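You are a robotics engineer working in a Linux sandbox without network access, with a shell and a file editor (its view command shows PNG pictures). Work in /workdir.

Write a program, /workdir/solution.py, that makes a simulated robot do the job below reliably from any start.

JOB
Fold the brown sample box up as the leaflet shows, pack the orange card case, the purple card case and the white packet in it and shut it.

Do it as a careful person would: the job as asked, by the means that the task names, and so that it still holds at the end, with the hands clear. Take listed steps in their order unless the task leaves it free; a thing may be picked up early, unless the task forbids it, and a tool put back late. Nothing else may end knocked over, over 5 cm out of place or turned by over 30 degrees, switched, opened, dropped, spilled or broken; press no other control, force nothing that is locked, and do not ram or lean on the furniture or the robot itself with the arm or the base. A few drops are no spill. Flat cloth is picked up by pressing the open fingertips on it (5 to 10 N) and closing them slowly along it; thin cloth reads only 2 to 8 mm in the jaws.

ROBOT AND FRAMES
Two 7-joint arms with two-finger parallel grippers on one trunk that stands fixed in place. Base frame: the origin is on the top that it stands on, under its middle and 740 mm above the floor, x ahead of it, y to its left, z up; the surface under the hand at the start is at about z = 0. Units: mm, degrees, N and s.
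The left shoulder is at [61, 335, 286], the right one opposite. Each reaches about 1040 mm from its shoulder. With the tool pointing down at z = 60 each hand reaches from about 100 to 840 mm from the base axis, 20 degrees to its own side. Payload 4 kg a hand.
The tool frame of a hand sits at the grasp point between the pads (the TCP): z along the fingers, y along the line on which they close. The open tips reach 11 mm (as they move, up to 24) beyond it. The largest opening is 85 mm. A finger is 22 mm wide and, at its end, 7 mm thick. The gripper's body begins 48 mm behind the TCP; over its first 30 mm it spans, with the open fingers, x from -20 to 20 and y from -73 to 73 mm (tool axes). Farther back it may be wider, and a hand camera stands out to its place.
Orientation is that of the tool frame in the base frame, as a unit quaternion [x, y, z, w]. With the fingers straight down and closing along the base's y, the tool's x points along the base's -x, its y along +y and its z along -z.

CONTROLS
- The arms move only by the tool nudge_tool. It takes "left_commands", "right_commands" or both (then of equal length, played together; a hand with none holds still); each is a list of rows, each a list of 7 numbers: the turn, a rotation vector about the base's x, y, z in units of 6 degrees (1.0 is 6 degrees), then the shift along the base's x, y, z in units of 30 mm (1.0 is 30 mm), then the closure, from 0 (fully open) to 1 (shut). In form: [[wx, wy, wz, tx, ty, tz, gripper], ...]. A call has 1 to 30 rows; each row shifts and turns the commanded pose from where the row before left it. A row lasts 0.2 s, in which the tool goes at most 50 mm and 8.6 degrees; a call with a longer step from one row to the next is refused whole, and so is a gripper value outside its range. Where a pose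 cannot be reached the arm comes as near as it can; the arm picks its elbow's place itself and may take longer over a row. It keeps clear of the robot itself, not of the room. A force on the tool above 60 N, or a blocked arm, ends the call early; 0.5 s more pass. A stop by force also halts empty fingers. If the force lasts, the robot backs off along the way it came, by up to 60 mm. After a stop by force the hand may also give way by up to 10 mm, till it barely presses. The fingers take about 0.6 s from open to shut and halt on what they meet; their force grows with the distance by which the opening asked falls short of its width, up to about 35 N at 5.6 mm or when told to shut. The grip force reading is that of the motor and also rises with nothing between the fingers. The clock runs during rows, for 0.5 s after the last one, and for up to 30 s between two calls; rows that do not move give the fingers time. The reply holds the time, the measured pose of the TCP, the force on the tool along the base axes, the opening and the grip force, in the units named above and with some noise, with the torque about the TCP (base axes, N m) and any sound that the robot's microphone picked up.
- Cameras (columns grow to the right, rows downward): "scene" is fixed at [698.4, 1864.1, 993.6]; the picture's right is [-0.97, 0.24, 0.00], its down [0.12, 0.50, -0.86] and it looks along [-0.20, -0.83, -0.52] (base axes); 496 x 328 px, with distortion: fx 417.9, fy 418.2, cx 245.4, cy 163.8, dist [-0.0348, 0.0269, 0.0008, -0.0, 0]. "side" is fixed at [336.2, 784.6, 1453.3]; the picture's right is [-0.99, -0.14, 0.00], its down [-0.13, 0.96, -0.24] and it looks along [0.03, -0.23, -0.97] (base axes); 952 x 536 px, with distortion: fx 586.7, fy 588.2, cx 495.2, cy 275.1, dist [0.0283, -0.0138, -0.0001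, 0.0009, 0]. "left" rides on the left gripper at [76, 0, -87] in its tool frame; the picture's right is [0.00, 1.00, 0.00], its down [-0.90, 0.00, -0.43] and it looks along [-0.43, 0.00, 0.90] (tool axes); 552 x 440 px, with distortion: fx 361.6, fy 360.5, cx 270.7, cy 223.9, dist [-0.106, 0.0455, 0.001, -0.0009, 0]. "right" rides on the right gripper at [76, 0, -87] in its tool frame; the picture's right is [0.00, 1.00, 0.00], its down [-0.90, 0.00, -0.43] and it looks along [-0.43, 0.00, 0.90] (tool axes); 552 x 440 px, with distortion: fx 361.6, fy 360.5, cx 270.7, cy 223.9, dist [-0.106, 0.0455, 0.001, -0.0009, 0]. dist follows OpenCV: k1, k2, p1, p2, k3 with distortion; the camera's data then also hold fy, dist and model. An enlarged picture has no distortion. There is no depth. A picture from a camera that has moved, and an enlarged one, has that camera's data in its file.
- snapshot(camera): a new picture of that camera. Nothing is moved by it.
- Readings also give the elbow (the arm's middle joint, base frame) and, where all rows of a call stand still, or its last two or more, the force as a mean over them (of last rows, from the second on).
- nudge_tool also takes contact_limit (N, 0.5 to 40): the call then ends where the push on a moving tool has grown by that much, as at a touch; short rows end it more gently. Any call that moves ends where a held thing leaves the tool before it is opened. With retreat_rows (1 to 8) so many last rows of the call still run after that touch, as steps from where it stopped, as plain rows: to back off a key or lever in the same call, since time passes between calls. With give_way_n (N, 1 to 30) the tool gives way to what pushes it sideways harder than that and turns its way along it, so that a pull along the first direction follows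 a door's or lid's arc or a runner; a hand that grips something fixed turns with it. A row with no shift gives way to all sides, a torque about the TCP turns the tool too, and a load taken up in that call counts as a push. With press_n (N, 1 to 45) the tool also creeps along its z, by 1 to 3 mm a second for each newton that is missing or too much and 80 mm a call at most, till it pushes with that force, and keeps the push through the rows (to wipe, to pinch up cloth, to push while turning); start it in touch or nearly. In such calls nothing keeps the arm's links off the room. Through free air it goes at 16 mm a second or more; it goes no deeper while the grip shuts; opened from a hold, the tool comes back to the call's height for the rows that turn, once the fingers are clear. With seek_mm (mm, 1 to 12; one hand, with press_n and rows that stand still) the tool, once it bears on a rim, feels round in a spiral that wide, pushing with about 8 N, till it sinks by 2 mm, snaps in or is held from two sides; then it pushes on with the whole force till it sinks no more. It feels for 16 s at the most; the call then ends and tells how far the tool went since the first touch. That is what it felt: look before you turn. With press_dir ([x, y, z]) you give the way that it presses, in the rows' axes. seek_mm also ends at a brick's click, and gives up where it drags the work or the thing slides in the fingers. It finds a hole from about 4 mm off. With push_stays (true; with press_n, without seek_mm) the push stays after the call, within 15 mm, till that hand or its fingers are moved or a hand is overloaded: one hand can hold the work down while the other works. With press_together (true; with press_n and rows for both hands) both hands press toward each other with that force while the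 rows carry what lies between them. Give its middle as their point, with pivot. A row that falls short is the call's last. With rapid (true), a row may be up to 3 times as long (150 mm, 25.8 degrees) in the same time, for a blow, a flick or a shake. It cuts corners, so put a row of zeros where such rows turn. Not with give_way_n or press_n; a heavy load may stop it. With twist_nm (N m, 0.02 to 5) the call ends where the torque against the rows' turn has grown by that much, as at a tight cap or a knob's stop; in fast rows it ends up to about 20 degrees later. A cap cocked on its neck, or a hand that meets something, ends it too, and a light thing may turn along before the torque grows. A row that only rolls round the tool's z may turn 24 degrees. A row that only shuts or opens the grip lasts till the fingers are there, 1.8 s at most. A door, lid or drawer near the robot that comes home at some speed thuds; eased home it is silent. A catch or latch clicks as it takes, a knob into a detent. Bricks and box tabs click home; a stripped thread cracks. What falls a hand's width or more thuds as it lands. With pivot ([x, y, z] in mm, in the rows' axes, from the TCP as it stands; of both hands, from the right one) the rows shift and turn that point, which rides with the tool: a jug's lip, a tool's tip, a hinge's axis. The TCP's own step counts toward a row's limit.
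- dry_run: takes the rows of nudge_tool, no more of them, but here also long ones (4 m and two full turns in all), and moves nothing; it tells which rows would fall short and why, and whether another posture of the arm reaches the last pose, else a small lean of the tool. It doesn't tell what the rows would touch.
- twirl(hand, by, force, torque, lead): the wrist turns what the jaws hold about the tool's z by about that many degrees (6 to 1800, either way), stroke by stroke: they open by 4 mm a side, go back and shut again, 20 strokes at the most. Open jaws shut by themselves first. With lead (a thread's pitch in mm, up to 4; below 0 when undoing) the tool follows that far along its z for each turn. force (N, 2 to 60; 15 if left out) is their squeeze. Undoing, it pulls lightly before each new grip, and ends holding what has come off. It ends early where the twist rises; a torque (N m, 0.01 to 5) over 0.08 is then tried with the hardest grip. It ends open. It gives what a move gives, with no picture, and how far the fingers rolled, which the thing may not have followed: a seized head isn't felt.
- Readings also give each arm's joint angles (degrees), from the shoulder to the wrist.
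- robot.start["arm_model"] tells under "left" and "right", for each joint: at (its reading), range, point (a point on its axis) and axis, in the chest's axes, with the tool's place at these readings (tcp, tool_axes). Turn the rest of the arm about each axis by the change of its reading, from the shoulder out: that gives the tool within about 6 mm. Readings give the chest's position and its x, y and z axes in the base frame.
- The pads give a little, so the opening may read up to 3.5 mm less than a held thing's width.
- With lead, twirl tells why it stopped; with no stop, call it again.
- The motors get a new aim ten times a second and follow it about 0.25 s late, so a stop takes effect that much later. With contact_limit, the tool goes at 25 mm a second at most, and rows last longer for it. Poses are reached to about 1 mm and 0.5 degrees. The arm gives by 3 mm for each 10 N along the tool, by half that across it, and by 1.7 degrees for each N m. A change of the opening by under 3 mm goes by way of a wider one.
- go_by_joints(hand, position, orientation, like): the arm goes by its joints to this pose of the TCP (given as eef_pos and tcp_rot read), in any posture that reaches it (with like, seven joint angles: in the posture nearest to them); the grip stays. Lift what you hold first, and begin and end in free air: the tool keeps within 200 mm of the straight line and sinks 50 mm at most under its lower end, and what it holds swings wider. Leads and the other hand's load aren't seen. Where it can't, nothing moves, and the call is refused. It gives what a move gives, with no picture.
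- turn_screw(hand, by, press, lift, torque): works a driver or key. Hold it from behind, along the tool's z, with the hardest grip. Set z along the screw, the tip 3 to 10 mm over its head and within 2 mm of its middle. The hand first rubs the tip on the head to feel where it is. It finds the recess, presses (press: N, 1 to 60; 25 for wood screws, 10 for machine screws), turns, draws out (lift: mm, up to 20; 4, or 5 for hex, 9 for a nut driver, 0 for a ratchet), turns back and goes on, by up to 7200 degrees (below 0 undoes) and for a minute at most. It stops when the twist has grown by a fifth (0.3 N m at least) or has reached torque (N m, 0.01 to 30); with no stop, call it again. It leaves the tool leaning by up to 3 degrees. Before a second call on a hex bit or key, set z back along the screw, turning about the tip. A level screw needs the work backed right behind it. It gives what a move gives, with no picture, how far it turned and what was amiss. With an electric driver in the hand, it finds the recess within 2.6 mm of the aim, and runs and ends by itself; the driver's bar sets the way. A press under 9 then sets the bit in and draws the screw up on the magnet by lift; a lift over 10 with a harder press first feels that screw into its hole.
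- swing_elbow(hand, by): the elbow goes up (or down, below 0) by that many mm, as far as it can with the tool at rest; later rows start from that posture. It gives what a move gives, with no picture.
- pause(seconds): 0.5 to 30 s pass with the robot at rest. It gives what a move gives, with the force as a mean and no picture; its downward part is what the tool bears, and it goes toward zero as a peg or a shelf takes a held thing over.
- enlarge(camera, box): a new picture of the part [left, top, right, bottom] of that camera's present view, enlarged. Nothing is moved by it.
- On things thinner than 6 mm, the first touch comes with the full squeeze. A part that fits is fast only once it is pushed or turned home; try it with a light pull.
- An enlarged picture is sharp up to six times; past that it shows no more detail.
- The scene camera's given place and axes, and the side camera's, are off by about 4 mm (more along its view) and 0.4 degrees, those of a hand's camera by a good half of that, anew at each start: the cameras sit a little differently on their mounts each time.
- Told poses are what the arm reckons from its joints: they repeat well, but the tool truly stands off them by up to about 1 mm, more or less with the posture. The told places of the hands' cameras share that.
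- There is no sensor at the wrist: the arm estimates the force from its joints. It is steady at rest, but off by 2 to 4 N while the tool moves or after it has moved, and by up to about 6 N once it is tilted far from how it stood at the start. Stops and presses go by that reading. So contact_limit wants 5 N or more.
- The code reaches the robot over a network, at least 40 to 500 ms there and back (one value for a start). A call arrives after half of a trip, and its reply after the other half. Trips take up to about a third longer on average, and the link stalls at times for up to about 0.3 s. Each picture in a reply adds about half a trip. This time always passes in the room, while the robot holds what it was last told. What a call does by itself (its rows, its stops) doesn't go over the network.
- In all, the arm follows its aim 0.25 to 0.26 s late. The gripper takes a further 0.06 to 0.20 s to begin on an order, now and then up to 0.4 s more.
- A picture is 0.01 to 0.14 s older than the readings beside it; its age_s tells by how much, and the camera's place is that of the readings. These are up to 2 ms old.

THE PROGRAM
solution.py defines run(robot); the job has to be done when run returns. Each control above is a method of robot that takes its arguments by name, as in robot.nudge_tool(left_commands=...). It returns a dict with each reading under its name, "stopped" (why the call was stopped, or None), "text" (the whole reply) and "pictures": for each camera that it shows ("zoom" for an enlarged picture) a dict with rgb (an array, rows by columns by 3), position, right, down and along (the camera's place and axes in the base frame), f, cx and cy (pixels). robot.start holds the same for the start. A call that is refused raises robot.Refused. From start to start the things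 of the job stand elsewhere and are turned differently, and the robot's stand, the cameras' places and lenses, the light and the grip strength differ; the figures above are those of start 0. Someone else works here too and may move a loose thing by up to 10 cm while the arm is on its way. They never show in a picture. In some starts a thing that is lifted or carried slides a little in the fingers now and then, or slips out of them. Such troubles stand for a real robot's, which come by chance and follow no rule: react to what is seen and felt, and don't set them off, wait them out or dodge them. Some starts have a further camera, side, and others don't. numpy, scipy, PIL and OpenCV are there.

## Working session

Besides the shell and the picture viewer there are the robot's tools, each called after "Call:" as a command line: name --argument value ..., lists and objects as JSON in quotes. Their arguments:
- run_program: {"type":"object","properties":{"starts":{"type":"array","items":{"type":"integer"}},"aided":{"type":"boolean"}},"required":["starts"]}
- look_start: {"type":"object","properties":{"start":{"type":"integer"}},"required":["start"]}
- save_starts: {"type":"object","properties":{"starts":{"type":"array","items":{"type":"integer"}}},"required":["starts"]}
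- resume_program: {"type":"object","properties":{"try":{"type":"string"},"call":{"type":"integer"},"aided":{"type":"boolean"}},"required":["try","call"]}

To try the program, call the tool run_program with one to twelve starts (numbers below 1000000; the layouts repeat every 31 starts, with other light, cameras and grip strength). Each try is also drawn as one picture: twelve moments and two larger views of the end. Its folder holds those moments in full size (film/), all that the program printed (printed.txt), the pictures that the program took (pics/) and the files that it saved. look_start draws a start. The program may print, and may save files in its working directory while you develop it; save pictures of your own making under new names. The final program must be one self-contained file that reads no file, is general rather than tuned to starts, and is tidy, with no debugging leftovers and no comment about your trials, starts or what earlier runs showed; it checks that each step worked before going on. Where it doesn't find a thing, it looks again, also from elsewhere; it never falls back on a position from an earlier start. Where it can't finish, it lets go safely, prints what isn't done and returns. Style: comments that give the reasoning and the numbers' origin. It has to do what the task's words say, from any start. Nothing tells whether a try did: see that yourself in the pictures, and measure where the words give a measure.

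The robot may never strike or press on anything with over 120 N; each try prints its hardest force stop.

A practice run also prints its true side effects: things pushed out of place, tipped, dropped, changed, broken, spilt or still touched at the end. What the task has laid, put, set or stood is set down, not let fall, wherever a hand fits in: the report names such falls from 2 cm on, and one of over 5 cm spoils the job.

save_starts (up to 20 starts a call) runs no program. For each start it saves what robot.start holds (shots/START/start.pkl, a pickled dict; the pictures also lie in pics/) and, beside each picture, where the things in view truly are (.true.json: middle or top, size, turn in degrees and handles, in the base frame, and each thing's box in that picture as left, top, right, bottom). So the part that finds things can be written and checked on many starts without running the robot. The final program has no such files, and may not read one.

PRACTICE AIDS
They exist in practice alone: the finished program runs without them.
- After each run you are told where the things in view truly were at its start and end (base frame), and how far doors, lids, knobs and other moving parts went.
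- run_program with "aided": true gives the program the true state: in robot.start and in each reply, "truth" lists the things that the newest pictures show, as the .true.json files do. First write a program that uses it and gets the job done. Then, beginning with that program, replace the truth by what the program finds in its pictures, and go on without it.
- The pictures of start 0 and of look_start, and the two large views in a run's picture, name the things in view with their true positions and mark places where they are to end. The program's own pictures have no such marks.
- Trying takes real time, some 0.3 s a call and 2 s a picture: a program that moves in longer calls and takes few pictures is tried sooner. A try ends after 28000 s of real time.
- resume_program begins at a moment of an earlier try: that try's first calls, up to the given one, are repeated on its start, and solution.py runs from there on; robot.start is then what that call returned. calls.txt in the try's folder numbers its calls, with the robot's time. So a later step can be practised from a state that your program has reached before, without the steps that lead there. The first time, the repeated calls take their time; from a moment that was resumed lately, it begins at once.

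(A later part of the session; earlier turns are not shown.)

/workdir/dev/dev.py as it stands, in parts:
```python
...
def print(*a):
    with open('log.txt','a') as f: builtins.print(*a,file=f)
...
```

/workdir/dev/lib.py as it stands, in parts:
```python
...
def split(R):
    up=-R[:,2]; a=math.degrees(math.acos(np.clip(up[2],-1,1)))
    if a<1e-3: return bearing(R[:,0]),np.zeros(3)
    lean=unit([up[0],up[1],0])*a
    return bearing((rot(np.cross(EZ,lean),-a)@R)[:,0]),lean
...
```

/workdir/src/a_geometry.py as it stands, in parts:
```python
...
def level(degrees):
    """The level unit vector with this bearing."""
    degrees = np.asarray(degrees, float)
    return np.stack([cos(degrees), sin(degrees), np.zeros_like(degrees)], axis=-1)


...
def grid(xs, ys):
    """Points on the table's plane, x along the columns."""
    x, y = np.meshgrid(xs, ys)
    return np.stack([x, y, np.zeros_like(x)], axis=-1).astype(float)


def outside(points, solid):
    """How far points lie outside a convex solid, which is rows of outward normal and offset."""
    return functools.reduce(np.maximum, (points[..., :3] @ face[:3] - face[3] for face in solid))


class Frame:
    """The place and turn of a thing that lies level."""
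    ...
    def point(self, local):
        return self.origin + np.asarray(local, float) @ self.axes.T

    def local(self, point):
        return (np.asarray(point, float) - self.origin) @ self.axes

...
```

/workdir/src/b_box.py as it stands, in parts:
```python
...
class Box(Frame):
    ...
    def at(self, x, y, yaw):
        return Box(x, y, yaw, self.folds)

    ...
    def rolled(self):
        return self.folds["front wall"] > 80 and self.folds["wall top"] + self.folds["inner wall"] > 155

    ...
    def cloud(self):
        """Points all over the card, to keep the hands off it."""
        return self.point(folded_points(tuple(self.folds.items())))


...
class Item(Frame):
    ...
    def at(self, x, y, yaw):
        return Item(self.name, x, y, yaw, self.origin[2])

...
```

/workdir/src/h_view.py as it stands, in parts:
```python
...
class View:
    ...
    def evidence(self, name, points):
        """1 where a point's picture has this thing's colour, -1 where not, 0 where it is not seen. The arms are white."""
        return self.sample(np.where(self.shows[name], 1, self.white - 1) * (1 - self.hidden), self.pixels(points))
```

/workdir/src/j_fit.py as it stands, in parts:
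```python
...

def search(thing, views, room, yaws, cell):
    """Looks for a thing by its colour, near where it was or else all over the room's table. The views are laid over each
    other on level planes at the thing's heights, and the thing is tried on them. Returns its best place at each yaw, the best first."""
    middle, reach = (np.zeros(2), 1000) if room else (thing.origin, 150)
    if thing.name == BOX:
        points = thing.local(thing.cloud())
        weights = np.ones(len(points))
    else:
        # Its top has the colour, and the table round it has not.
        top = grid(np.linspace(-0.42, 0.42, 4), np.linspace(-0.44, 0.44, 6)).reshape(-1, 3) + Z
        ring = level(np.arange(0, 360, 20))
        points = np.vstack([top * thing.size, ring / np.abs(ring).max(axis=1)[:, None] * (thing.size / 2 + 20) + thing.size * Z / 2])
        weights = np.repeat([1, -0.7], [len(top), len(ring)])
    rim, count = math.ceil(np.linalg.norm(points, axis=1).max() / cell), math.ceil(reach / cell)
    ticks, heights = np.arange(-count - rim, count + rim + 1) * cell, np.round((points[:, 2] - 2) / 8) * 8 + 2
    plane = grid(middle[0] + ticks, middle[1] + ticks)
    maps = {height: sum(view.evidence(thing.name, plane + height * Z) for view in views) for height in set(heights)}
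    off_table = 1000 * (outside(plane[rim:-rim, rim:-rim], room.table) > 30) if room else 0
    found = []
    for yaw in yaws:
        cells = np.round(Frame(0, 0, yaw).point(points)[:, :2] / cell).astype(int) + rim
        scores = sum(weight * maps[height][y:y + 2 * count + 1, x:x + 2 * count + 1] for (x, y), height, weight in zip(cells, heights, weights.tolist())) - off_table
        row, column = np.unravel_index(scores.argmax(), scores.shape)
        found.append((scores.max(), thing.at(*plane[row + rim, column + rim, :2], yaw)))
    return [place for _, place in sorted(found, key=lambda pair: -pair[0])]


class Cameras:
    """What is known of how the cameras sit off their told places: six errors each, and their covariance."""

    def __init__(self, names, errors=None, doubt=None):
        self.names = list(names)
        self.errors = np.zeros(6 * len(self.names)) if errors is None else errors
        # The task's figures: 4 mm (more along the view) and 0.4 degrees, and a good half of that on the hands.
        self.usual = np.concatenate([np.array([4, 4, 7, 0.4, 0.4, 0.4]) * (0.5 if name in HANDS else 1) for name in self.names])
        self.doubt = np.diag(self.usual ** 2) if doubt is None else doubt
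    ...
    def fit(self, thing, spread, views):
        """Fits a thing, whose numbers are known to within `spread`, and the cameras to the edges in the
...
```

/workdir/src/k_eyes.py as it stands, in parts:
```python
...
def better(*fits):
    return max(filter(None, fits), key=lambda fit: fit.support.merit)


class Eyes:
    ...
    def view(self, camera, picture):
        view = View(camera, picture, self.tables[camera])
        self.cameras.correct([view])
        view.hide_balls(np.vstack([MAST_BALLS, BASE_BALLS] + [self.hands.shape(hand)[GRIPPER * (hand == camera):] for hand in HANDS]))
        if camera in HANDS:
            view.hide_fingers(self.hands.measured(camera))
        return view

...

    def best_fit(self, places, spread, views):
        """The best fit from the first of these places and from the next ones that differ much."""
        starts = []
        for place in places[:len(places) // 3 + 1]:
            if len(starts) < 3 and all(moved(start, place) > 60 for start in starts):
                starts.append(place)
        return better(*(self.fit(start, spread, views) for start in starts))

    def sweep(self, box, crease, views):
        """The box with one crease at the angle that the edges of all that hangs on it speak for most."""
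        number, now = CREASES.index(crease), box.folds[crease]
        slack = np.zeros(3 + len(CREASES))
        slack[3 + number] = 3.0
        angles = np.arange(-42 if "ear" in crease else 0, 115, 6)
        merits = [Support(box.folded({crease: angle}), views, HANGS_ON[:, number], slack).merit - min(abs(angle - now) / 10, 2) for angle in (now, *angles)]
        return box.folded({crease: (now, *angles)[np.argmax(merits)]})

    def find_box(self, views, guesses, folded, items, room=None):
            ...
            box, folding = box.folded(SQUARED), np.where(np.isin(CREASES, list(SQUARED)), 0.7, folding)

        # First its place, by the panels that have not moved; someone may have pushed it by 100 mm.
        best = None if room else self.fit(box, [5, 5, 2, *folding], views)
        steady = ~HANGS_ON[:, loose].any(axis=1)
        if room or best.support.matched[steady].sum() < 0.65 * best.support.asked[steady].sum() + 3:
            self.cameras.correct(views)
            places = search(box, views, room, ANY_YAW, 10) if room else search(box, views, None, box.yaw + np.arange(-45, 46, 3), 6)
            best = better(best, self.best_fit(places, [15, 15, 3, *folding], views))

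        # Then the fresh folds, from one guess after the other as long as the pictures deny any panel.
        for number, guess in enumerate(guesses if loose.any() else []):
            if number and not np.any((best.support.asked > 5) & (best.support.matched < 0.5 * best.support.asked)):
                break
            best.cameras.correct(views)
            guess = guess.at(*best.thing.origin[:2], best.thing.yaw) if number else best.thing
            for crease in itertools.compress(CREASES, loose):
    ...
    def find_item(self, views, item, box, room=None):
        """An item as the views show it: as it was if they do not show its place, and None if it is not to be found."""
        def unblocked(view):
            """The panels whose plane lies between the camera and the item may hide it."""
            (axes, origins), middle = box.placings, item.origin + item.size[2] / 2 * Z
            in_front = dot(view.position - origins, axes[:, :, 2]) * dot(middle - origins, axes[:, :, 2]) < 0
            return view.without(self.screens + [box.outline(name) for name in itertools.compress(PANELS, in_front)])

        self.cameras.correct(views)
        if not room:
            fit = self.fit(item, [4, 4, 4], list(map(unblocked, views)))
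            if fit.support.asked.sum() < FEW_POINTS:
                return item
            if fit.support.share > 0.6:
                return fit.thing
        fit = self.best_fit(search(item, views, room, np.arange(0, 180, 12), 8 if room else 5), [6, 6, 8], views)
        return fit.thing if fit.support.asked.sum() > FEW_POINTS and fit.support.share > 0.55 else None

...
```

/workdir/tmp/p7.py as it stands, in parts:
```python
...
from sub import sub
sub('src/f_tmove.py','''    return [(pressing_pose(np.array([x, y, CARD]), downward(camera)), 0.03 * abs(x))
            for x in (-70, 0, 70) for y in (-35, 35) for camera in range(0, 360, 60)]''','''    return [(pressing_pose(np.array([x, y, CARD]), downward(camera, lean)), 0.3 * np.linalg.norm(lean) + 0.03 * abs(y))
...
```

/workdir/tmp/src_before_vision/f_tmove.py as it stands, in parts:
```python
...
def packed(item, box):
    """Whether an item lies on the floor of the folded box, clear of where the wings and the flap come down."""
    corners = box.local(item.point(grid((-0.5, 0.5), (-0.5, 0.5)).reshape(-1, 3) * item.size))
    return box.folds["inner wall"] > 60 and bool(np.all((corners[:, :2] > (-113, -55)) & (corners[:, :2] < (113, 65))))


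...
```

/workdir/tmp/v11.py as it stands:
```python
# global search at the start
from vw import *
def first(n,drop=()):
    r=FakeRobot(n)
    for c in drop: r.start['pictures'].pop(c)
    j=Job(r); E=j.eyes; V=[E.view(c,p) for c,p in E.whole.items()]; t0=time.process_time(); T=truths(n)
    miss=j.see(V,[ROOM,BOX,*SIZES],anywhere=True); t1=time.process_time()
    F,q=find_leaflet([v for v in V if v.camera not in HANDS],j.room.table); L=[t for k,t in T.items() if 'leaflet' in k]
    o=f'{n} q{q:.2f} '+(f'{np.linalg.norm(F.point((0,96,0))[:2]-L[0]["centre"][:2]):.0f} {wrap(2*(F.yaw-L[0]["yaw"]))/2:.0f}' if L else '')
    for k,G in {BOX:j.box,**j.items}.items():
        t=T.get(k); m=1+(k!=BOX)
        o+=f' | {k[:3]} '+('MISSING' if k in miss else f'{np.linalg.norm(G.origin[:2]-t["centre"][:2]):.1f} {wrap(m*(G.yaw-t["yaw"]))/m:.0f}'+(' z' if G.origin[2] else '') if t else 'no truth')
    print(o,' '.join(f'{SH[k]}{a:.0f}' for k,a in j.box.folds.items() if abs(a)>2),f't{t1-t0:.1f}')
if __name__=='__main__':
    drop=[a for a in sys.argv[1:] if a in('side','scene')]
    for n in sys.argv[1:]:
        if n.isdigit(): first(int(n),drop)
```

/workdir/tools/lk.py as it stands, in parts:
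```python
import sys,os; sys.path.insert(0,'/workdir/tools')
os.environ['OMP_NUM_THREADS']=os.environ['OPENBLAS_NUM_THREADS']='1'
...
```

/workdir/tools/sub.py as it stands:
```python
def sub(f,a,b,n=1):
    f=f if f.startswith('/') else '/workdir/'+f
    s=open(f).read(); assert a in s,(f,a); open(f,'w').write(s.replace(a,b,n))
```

View /workdir/tmp/m.png

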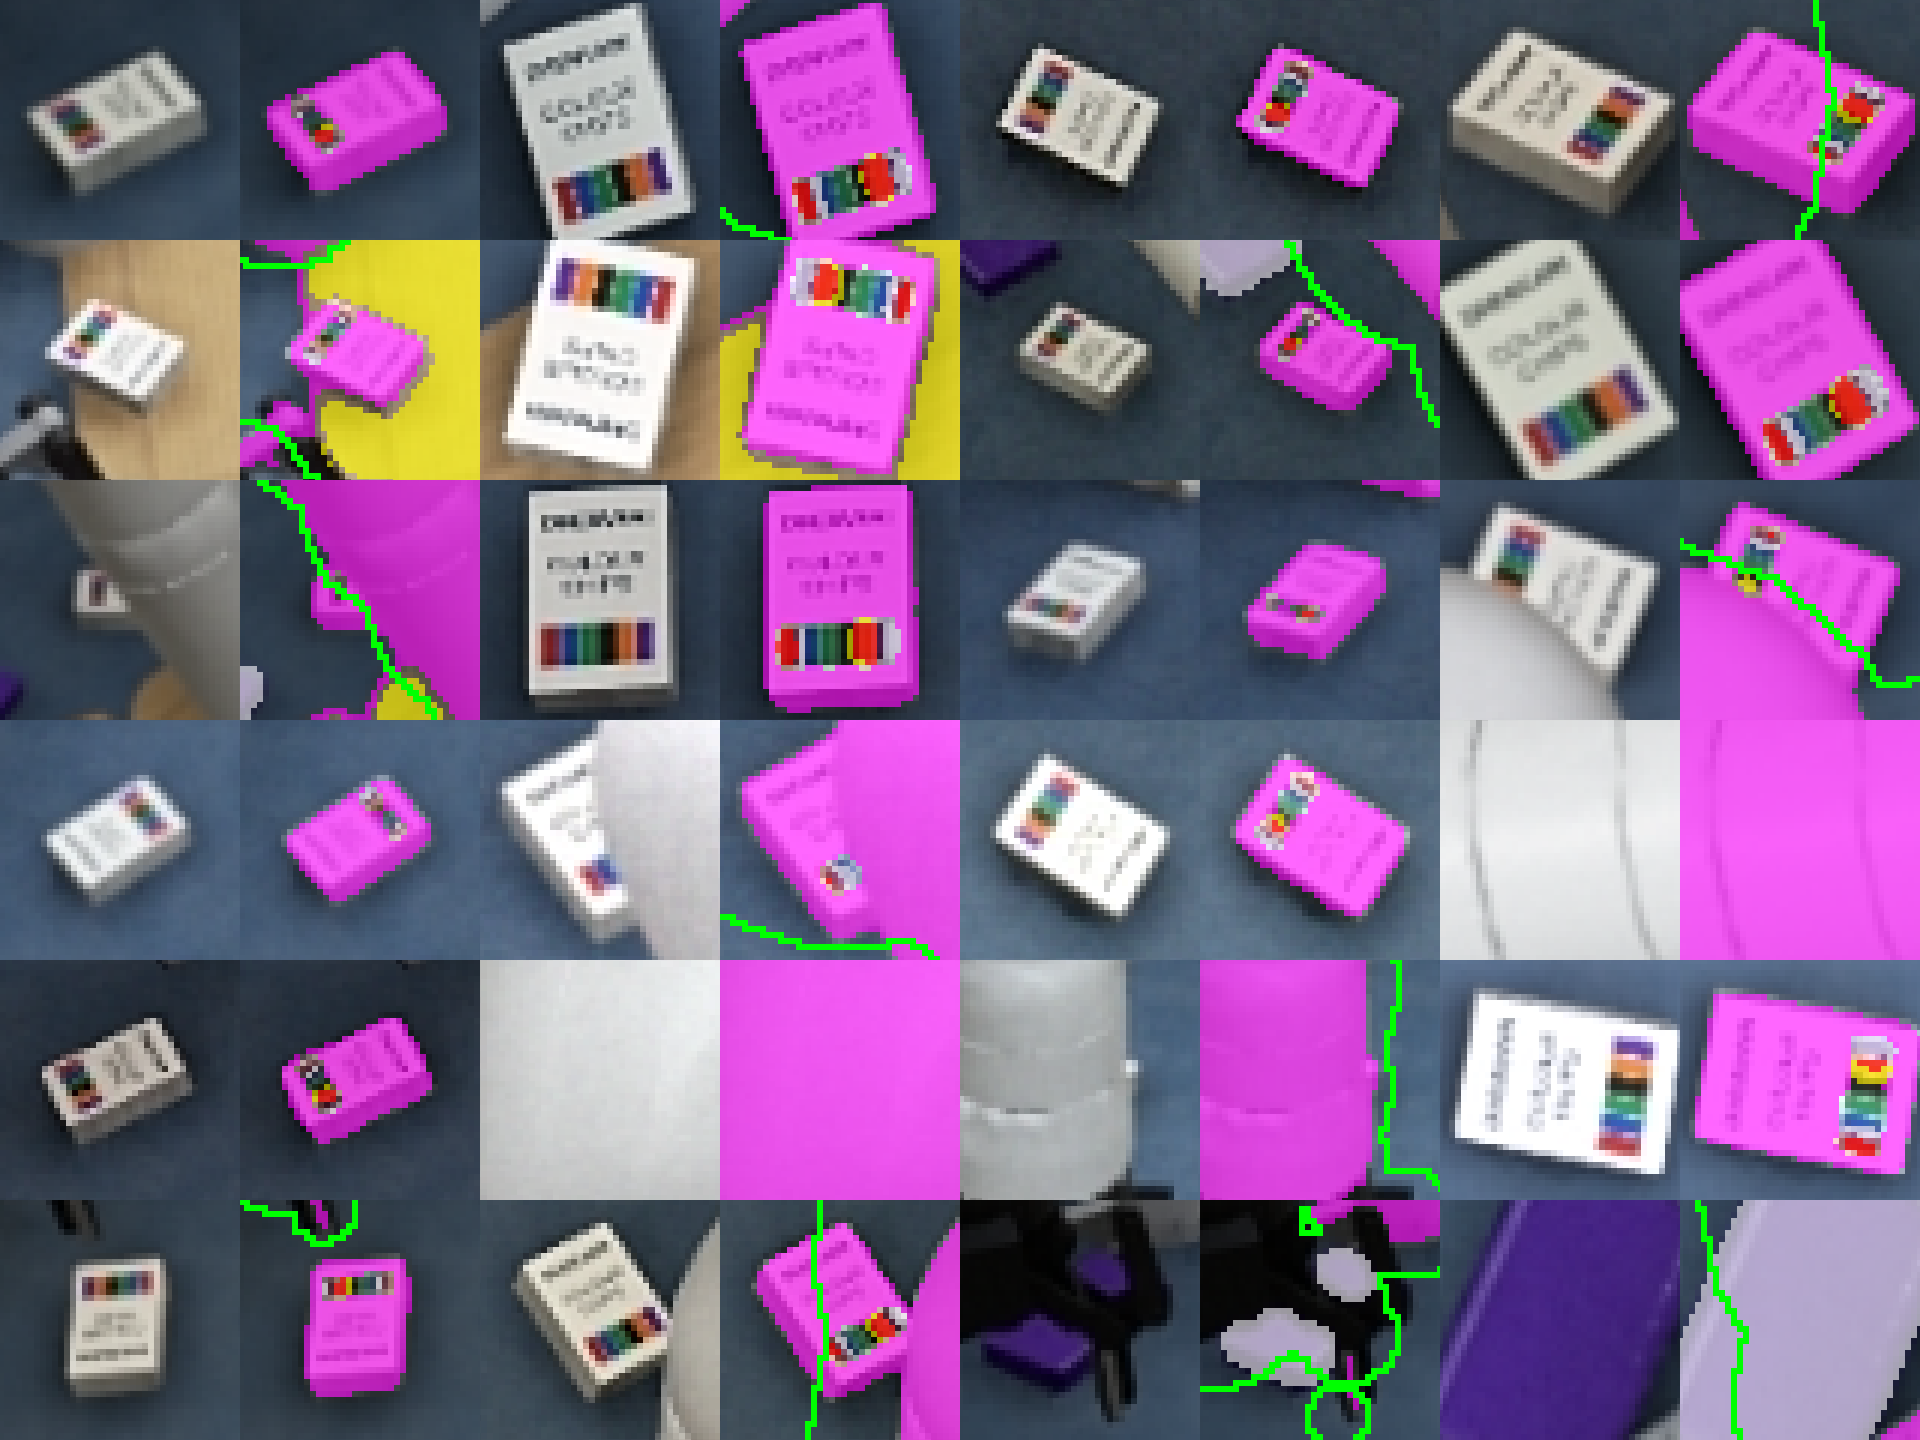

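```bash
cd /workdir; python3 - <<'E'
import sys; sys.path.insert(0,'/workdir/tools')
from sub import sub
f='src/j_fit.py'
s=open(f).read(); a=s.index('def search('); b=s.index('class Cameras:')
s=s[:a]+'''def search(thing, views, room, yaws, cell):
    """The three likeliest places of a thing by its colour, near where it was or else all over the room's table.
    The views are laid over each other on level planes at the thing's heights, and the thing is tried on these."""
    if thing.name == BOX:
        tests = [(thing.local(thing.cloud()), 1)]
    else:
        # An item's top has the colour, and what lies round it has not.
        top, ring = grid(np.linspace(-0.42, 0.42, 4), np.linspace(-0.44, 0.44, 6)).reshape(-1, 3) + Z, level(np.arange(0, 360, 20))
        tests = [(top * thing.size, 1), (ring / np.abs(ring).max(axis=1)[:, None] * (thing.size / 2 + 20) + thing.size * Z / 2, -1)]
    middle, reach = (np.zeros(2), 1000) if room else (thing.origin, 150)
    rim = math.ceil(max(np.linalg.norm(points, axis=1).max() for points, _ in tests) / cell)
    count = 2 * math.ceil(reach / cell) + 1
    ticks = (np.arange(count + 2 * rim) - count // 2 - rim) * cell
    plane = grid(middle[0] + ticks, middle[1] + ticks)
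    places = plane[rim:-rim, rim:-rim]

    @functools.cache
    def layer(number):
        return sum(view.evidence(thing.name, plane + (8 * number + 2) * Z) for view in views)

    def score(points, yaw):
        cells = np.round((Frame(0, 0, yaw, -2).point(points)) / (cell, cell, 8)).astype(int) + (rim, rim, 0)
        return sum(layer(z)[y:y + count, x:x + count] for x, y, z in cells.tolist()) / len(points)

    scores = np.array([np.min([sign * score(points, yaw) for points, sign in tests], axis=0) for yaw in yaws])
    best, found = scores.max(axis=0) - (10 * (outside(places, room.table) > 30) if room else 0), []
    for _ in range(3):
        row, column = np.unravel_index(best.argmax(), best.shape)
        found.append(thing.at(*places[row, column, :2], yaws[scores[:, row, column].argmax()]))
        best[np.linalg.norm(places - places[row, column], axis=-1) < 45] = -np.inf
    return found


'''+s[b:]
open(f,'w').write(s)
f='src/k_eyes.py'
s=open(f).read(); a=s.index('    def best_fit('); b=s.index('    def sweep(')
s=s[:a]+s[b:]
s=s.replace("best = better(best, self.best_fit(places, [15, 15, 3, *folding], views))","best = better(best, *(self.fit(place, [15, 15, 3, *folding], views) for place in places))")
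s=s.replace("fit = self.best_fit(search(item, views, room, np.arange(0, 180, 12), 8 if room else 5), [6, 6, 8], views)","fit = better(*(self.fit(place, [6, 6, 8], views) for place in search(item, views, room, np.arange(0, 180, 12), 8 if room else 5)))")
open(f,'w').write(s)
sub('src/f_tmove.py','box.folds["inner wall"] > 60 and bool','box.rolled() and bool')
E
cd tmp; cat > sm.py <<'E'
import sys,re
n=0
for l in sorted((l for f in sys.argv[1:] for l in open(f)),key=lambda l:int(l.split()[0]) if l.split()[0].isdigit() else 0):
    n+=1; e=[float(x) for x in re.findall(r'\| \w\w\w ([\d.]+)',l)]; q=re.findall(r'q([-\d.]+)',l)
    if len(e)<4 or max(e)>9 or float(q[0])<.35: print(l.rstrip())
print(n)
E
(timeout 560 python3 v11.py $(seq 0 50) > o1.txt 2>&1 &  timeout 560 python3 v11.py side $(seq 0 50) > o2.txt 2>&1; wait); python3 sm.py o1.txt; python3 sm.py o2.txt
```

```text
5 q0.78  | bro 2.4 0 | ora 2.6 0 | pur 1.4 1 | whi MISSING  t1.8
6 q0.75 12 -1 | bro 1.0 0 | ora 1.3 -0 | pur 1.2 0 | whi MISSING  t1.8
13 q0.41  | bro 1.4 -0 | ora MISSING | pur 0.8 0 | whi 3.2 1 z  t1.5
28 q0.32  | bro 2.0 0 | ora 1.7 1 | pur 1.4 0 | whi 1.5 0  t1.7
31 q0.67 2 0 | bro 0.8 0 | ora 0.5 0 | pur 1.1 -0 | whi MISSING  t1.5
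36 q0.61  | bro 2.6 0 | ora 2.1 0 | pur 1.1 -0 | whi MISSING  t1.9
38 q0.75  | bro 2.0 0 | ora 3.9 0 | pur 2.1 0 | whi MISSING  t1.8
49 q0.64  | bro 11.3 -0 | ora 1.1 1 | pur 1.3 -0 | whi 8.6 -0  t1.7
51
0 q0.60 16 3 | bro 0.8 0 | ora 2.6 -0 | pur 2.6 0 | whi MISSING  t1.7
6 q0.82 8 -1 | bro 0.8 0 | ora 1.0 -0 | pur 1.3 0 | whi MISSING  t1.2
7 q0.57 9 -1 | bro 2.2 -0 | ora 30.3 -69 | pur 3.9 3 | whi 1.5 0  t1.2
11 q0.71  | bro 0.4 0 | ora 1.5 -0 | pur 2.6 -1 | whi 12.8 -90  t1.2
12 q0.70  | bro 4.5 -0 | ora 9.6 0 | pur 5.7 1 | whi 6.8 -5  t1.2
13 q0.33  | bro 1.7 -0 | ora MISSING | pur 0.9 0 | whi 6.2 -7 z  t1.4
14 q0.76 11 -1 | bro 0.5 0 | ora 6.9 -2 | pur 0.8 -2 | whi MISSING  t1.2
16 q0.75  | bro 1.6 0 | ora 2.2 -1 | pur 3.1 2 | whi 451.3 55  t1.3
19 q0.94 7 0 | bro 2.4 -0 | ora 2.9 0 | pur 1.6 -0 | whi MISSING  t1.2
21 q0.78  | bro 2.3 0 | ora 1.2 -0 | pur 1.5 0 | whi 507.3 -16  t1.1
23 q0.75  | bro 0.8 1 | ora 2.6 -0 | pur 1.3 -0 | whi 371.0 -3  t1.2
24 q0.79  | bro 1.9 0 | ora 2.1 -0 | pur 2.0 0 | whi 20.3 1  t1.2
36 q0.73  | bro 1.9 0 | ora 1.5 0 | pur 0.8 -0 | whi 13.2 85  t1.3
38 q0.57  | bro 1.2 0 | ora MISSING | pur MISSING | whi MISSING  t1.2
40 q0.67  | bro 3.0 -0 | ora 3.4 0 | pur MISSING | whi 3.4 -0  t1.2
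43 q0.51  | bro MISSING | ora 24.6 1 | pur 25.7 -0 | whi 25.0 1  t1.3
50 q0.89 19 0 | bro 1.5 -0 | ora 2.2 1 | pur 1.3 -1 | whi MISSING  t1.3
51
```

```bash
cd /workdir && ls && wc -l src/* dev/* tools/* && cat b.sh l.sh l2.sh
```

```text
__pycache__
b.sh
dev
l.sh
l2.sh
pics
runs
shots
solution.py
src
start0
tmp
tools
   109 src/a_geometry.py
   178 src/b_box.py
   160 src/c_arm.py
   216 src/d_hands.py
   171 src/e_plan.py
   317 src/f_strokes.py
   264 src/f_tmove.py
   433 src/g_work.py
   108 src/h_view.py
    98 src/i_room.py
   205 src/j_fit.py
   117 src/k_eyes.py
    28 dev/cal.py
   143 dev/dev.py
    16 dev/e1.py
     4 dev/e10.py
     3 dev/e11.py
     9 dev/e12.py
     6 dev/e13.py
     4 dev/e14.py
    22 dev/e15.py
    41 dev/e16.py
    52 dev/e17.py
    14 dev/e18.py
    10 dev/e19.py
    18 dev/e2.py
    41 dev/e20.py
     9 dev/e21.py
     9 dev/e22.py
     7 dev/e23.py
    26 dev/e24.py
    23 dev/e25.py
     5 dev/e26.py
     7 dev/e27.py
    18 dev/e28.py
     5 dev/e29.py
    31 dev/e3.py
    13 dev/e30.py
    20 dev/e31.py
    24 dev/e32.py
    38 dev/e33.py
    37 dev/e34.py
    37 dev/e35.py
    16 dev/e36.py
    27 dev/e4.py
    14 dev/e5.py
    25 dev/e6.py
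    15 dev/e7.py
    14 dev/e8.py
    16 dev/e9.py
     8 dev/f1.py
     8 dev/f2.py
    13 dev/g1.py
    27 dev/g2.py
    25 dev/g3.py
    26 dev/g4.py
     6 dev/g5.py
    11 dev/g6.py
     5 dev/g7.py
    14 dev/g8.py
    10 dev/g9.py
    11 dev/h1.py
   124 dev/lib.py
    17 tools/cam.py
    29 tools/geom.py
    28 tools/lk.py
    14 tools/mont.py
    23 tools/off.py
     0 tools/poses.json
    69 tools/sim.py
     3 tools/sub.py
    13 tools/survey.py
  3707 total
#!/bin/bash
# build solution.py from src/, dev/dev.py and one experiment: b.sh exp.py [runprefix call]...
cd /workdir
echo 'def run(robot): pass' > solution.py
python3 - "$@" <<'P'
import sys,glob
st={}
import os
for r,c in zip(sys.argv[2::2],sys.argv[3::2]):
    d=glob.glob(f'runs/{r}*')[0]; n=min(k for k in (int(f[:-4]) for f in os.listdir(d+'/state')) if k>=int(c)); st[(r,int(c))]=open(d+f'/state/{n}.pkl','rb').read()
    if n!=int(c): print('state',n,'for',c)
src=''.join(open(f).read() for f in sorted(glob.glob('src/*.py')))
open('solution.py','w').write(f'RESUME={st!r}\n'+src+open('dev/dev.py').read()+open(sys.argv[1]).read())
P
python3 -m py_compile solution.py
#!/bin/bash
# l.sh [lines] [runprefix]
n=${2:-$(ls /workdir/runs | tail -1 | cut -d_ -f1)}
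for d in /workdir/runs/${n}*; do echo "== $(basename $d)"; tail -${1:-60} $d/log.txt 2>/dev/null; tail -8 $d/printed.txt; done
#!/bin/bash
# compact logs: l2.sh [runprefix] [lines]
n=${1:-$(ls /workdir/runs | tail -1 | cut -d_ -f1)}
for d in /workdir/runs/${n}*; do echo "== $(basename $d)"; grep -v -E "make way|== |^ +[~^]+$" $d/log.txt | sed -E 's/ box \[[^]]*\] y[-0-9.]+//; s/ z\[[^]]*\]//; s/ d\[-?0\.[0-9], -?0\.[0-9]\] -?0\.[0-9]//; s/ cpu [0-2]$//; s/ card case//; s/ +/ /g; s/worker //' | tail -${2:-200} | tr '\n' ';' | cut -c1-6000; echo; tail -8 $d/printed.txt; done
```

```bash
cd /workdir && cat src/a_geometry.py src/b_box.py
```

```text
import collections
import copy
import functools
import itertools
import math

import cv2
import numpy as np
from scipy.linalg import block_diag
from scipy.spatial.transform import Rotation

X, Y, Z = np.eye(3)
HANDS = ("left", "right")
OTHER = {"left": "right", "right": "left"}


class Trouble(Exception):
    """A step could not be done; the text says which."""


# ---------------------------------------------------------------- geometry

def unit(v):
    v = np.asarray(v, float)
    return v / np.maximum(np.sqrt(dot(v, v)), 1e-9)[..., None]


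def dot(a, b):
    return np.einsum("...i,...i->...", a, b)


def cos(degrees):
    return np.cos(np.radians(degrees))


def sin(degrees):
    return np.sin(np.radians(degrees))


def wrap(degrees):
    return (degrees + 180) % 360 - 180


def bearing(v):
    v = np.asarray(v, float)
    return np.degrees(np.arctan2(v[..., 1], v[..., 0]))


def level(degrees):
    """The level unit vector with this bearing."""
    degrees = np.asarray(degrees, float)
    return np.stack([cos(degrees), sin(degrees), np.zeros_like(degrees)], axis=-1)


def turn(vector):
    """The rotation matrix of a rotation vector in degrees."""
    return Rotation.from_rotvec(np.radians(vector)).as_matrix()


def turn_vector(matrix):
    return np.degrees(Rotation.from_matrix(matrix).as_rotvec())


def downward(camera, lean=(0.0, 0.0, 0.0)):
    """Tool axes with the fingers down, the camera on the side with that bearing and
    the wrist leaning over by the level vector `lean` (degrees)."""
    x = level(camera)
    z = np.broadcast_to(-Z, x.shape)
    return turn(np.cross(Z, lean)) @ np.stack([x, np.cross(z, x), z], axis=-1)


def corners_of(xs, ys, zs):
    return np.array(list(itertools.product(xs, ys, zs)), float)


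def grid(xs, ys):
    """Points on the table's plane, x along the columns."""
    x, y = np.meshgrid(xs, ys)
    return np.stack([x, y, np.zeros_like(x)], axis=-1).astype(float)


def outside(points, solid):
    """How far points lie outside a convex solid, which is rows of outward normal and offset."""
    return functools.reduce(np.maximum, (points[..., :3] @ face[:3] - face[3] for face in solid))


class Frame:
    """The place and turn of a thing that lies level."""

    def __init__(self, x, y, yaw, z=0.0):
        self.origin = np.array([x, y, z], float)
        self.yaw = yaw
        self.axes = np.array([[cos(yaw), -sin(yaw), 0], [sin(yaw), cos(yaw), 0], Z])

    def point(self, local):
        return self.origin + np.asarray(local, float) @ self.axes.T

    def local(self, point):
        return (np.asarray(point, float) - self.origin) @ self.axes

    def motions(self, points, _):
        """How points of the thing move with its x, y and yaw."""
        return np.stack(np.broadcast_arrays(X, Y, np.radians(np.cross(Z, points - self.origin))), axis=1)


def moved(before, after, lever=150.0):
    """How far a thing has moved, at a point that far from its middle."""
    return np.linalg.norm(after.origin - before.origin) + lever * math.radians(abs(wrap(after.yaw - before.yaw)))


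# ---------------------------------------------------------------- the box

# The box's own frame: origin on the table under the middle of the floor, x along its
# width, y toward the lid. All sizes are measured on pictures of the flat blank.
CARD = 3.0                       # thickness; the creases lie in its middle
HALF_X, HALF_Y = 121.5, 71.5     # floor, to its creases
WALL = 45.0                      # height of the walls
EAR_Y = 68.0                     # where the ears hinge on the sides
TOP, INNER = 7.0, 42.0           # wall top and inner wall, without the tabs
LID_X, LID = 117.0, 133.0        # half width and depth of the lid
FLAP = 37.0                      # lid flap and lid wings
FRONT_CREASE = -HALF_Y - WALL
LID_CREASE = HALF_Y + WALL
FLAP_CREASE = LID_CREASE + LID
SIDES = {"left": -1, "right": 1}
SLOTS = [[(s * 49, -66.8), (s * 85.6, -66.8), (s * 85.6, -62.3), (s * 49, -62.3)] for s in (-1, 1)]


def both_halves(half):
    return half + [(-x, y) for x, y in reversed(half)]


def make_panels():
    """name: (panel it hangs on, point of the crease, direction away from the crease, outline)"""
    panels = {
        "floor": (None, (0, HALF_Y), -Y, both_halves([(122.5, -71.5), (122.5, 71.5)])),
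        "front wall": ("floor", (0, -HALF_Y), -Y, both_halves([(122.5, -71.5), (122.5, -117)])),
        "wall top": ("front wall", (0, FRONT_CREASE), -Y, both_halves([(118.7, -116.5), (118.3, -123.5)])),
        "inner wall": ("wall top", (0, FRONT_CREASE - TOP), -Y, both_halves(
            [(118.3, -123.5), (116, -166), (84.6, -166), (82.7, -169), (52, -169), (49.6, -166)])),
        "back wall": ("floor", (0, HALF_Y), Y, both_halves([(122, 71.5), (122, 117.5)])),
        "lid": ("back wall", (0, LID_CREASE), Y, both_halves([(117.6, 116.5), (117.6, 250.5)])),
        "lid flap": ("lid", (0, FLAP_CREASE), Y, both_halves([(112, 249.5), (100.5, 286.7)])),
    }
    for side, s in SIDES.items():
        def mirrored(outline):
            return [(s * x, y) for x, y in outline]
        panels[side + " side"] = ("floor", (s * HALF_X, 0), s * X, mirrored(
            [(121.5, -68.8), (166.5, -68.8), (166.5, 68.8), (121.5, 68.8)]))
        panels[side + " front ear"] = (side + " side", (0, -EAR_Y), -Y, mirrored(
            [(124.8, -68), (164.7, -68), (164.7, -107), (155, -126.3), (124.8, -126.3)]))
        panels[side + " back ear"] = (side + " side", (0, EAR_Y), Y, mirrored(
            [(124.8, 68), (164.7, 68), (164.7, 101.2), (154.8, 121), (124.8, 121)]))
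        panels[side + " lid wing"] = ("lid", (s * LID_X, 0), s * X, mirrored(
            [(117, 123.6), (124.8, 125.1), (132.1, 130), (139.7, 138.4), (147.1, 150.3),
             (154.2, 164.3), (154.2, 229), (117, 243.5)]))
    return panels


PANELS = make_panels()


def hangs_on(name, crease):
    """Whether a panel moves with that panel's crease."""
    return name is not None and (name == crease or hangs_on(PANELS[name][0], crease))


HANGS_ON = np.array([[hangs_on(name, crease) for crease in PANELS] for name in PANELS])
# Once the inner wall is rolled in, it holds all of these square.
SQUARED = dict.fromkeys(("front wall", "wall top", "inner wall", "left side", "right side", "left front ear", "right front ear"), 90.0)


class Box(Frame):
    """Where the box lies and how far each crease is folded (degrees from flat)."""

    name = "brown sample box"

    def __init__(self, x, y, yaw, folds=None):
        super().__init__(x, y, yaw)
        self.folds = {**dict.fromkeys(PANELS, 0.0), **(folds or {})}

    def at(self, x, y, yaw):
        return Box(x, y, yaw, self.folds)

    def folded(self, folds):
        return Box(*self.origin[:2], self.yaw, {**self.folds, **folds})

    def rolled(self):
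        return self.folds["front wall"] > 80 and self.folds["wall top"] + self.folds["inner wall"] > 155

    def pinned(self, y):
        """The box as it stands while it is pinned to the table there: behind the floor, that tips the tray up."""
        if y < HALF_Y:
            return self
        lid = self.folds["lid"] * (y < LID_CREASE)
        bend = self.folds["back wall"] + self.folds["lid"] - lid
        return self.folded({"floor": bend, "back wall": bend, "lid": lid})

    def bears(self, point):
        """Whether a panel that lies flat is under this point."""
        return any(outline[:, 2].max() < 2 * CARD and cv2.pointPolygonTest(outline[:, :2].astype(np.float32), tuple(point[:2]), False) > 0
                   for outline in map(self.outline, PANELS))

    def placing(self, name):
        """Rotation and shift that take a panel from the flat blank to its place."""
        parent, crease, away, _ = PANELS[name]
        axes, origin = self.placing(parent) if parent else (self.axes, self.origin)
        fold = turn(self.folds[name] * np.cross(away, Z))
        hinge = np.array([*crease, CARD / 2])
        return axes @ fold, origin + axes @ (hinge - fold @ hinge)

    def placings(self):
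        return tuple(map(np.array, zip(*map(self.placing, PANELS))))

    def stepped(self, step):
        """The box with its numbers changed: x, y, yaw and the folds."""
        return Box(*(self.origin[:2] + step[:2]), self.yaw + step[2], {name: self.folds[name] + more for name, more in zip(PANELS, step[3:])})

    def motions(self, points, panels):
        """How points on these panels move with each of the box's numbers."""
        axes, origins = self.placings
        hinges = origins + dot(axes, np.array([[(*panel[1], CARD / 2)] for panel in PANELS.values()]))
        creases = dot(axes, np.array([[np.cross(panel[2], Z)] for panel in PANELS.values()]))
        folding = np.radians(np.cross(creases, points[:, None] - hinges)) * HANGS_ON[panels, :, None]
        return np.concatenate([super().motions(points, panels), folding], axis=1)

    def on_panel(self, name, flat, depth=CARD / 2):
        """Where points of the flat blank now are; depth 0 is the box's outer face."""
        axes, origin = self.placing(name)
        flat = np.asarray(flat, float)
        return origin + np.concatenate([flat, np.full((*flat.shape[:-1], 1), depth)], axis=-1) @ axes.T

    def outline(self, name, depth=CARD / 2):
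        return self.on_panel(name, PANELS[name][3], depth)

    def cloud(self):
        """Points all over the card, to keep the hands off it."""
        return self.point(folded_points(tuple(self.folds.items())))


@functools.lru_cache(maxsize=500)
def folded_points(folds):
    box = Box(0, 0, 0, dict(folds))
    return np.vstack([box.on_panel(name, cover(panel[3])) for name, panel in PANELS.items()])


def cover(outline, spacing=24.0):
    """Points on the rim and the face of an outline, at most `spacing` apart."""
    corners = np.array(outline, float)
    rim = [a + (b - a) * t for a, b in zip(corners, np.roll(corners, -1, axis=0))
           for t in np.linspace(0, 1, math.ceil(np.linalg.norm(b - a) / spacing), endpoint=False)]
    low, high = corners.min(0), corners.max(0)
    xs, ys = (np.linspace(a, b, math.ceil((b - a) / spacing) + 1)[1:-1] for a, b in zip(low, high))
    face = [(x, y) for x in xs for y in ys if cv2.pointPolygonTest(corners.astype(np.float32), (x, y), False) > 0]
    return np.array(rim + face)


# Width, length and height of what is packed.
SIZES = {"orange card case": (59, 99, 18), "purple card case": (59, 99, 18), "white packet": (44, 66, 20)}


class Item(Frame):
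    """A thing to pack: origin under its middle, x along its width."""

    def __init__(self, name, x, y, yaw, z=0.0):
        super().__init__(x, y, yaw, z)
        self.name, self.size = name, np.array(SIZES[name], float)

    def at(self, x, y, yaw):
        return Item(self.name, x, y, yaw, self.origin[2])

    @property
    def placings(self):
        return self.axes[None], self.origin[None]

    def stepped(self, step):
        return self.at(*(self.origin[:2] + step[:2]), self.yaw + step[2])

    def corners(self, margin=0.0):
        return self.point(corners_of((-1, 1), (-1, 1), (-1, 1)) * (self.size / 2 + margin) + self.size[2] / 2 * Z)

    def balls(self):
        half = (self.size - self.size[2]) / 2
        spots = grid(np.linspace(-half[0], half[0], 3), np.linspace(-half[1], half[1], 5)).reshape(-1, 3)
        return as_balls(self.point(spots + self.size[2] / 2 * Z), 0.7 * self.size[2])
```

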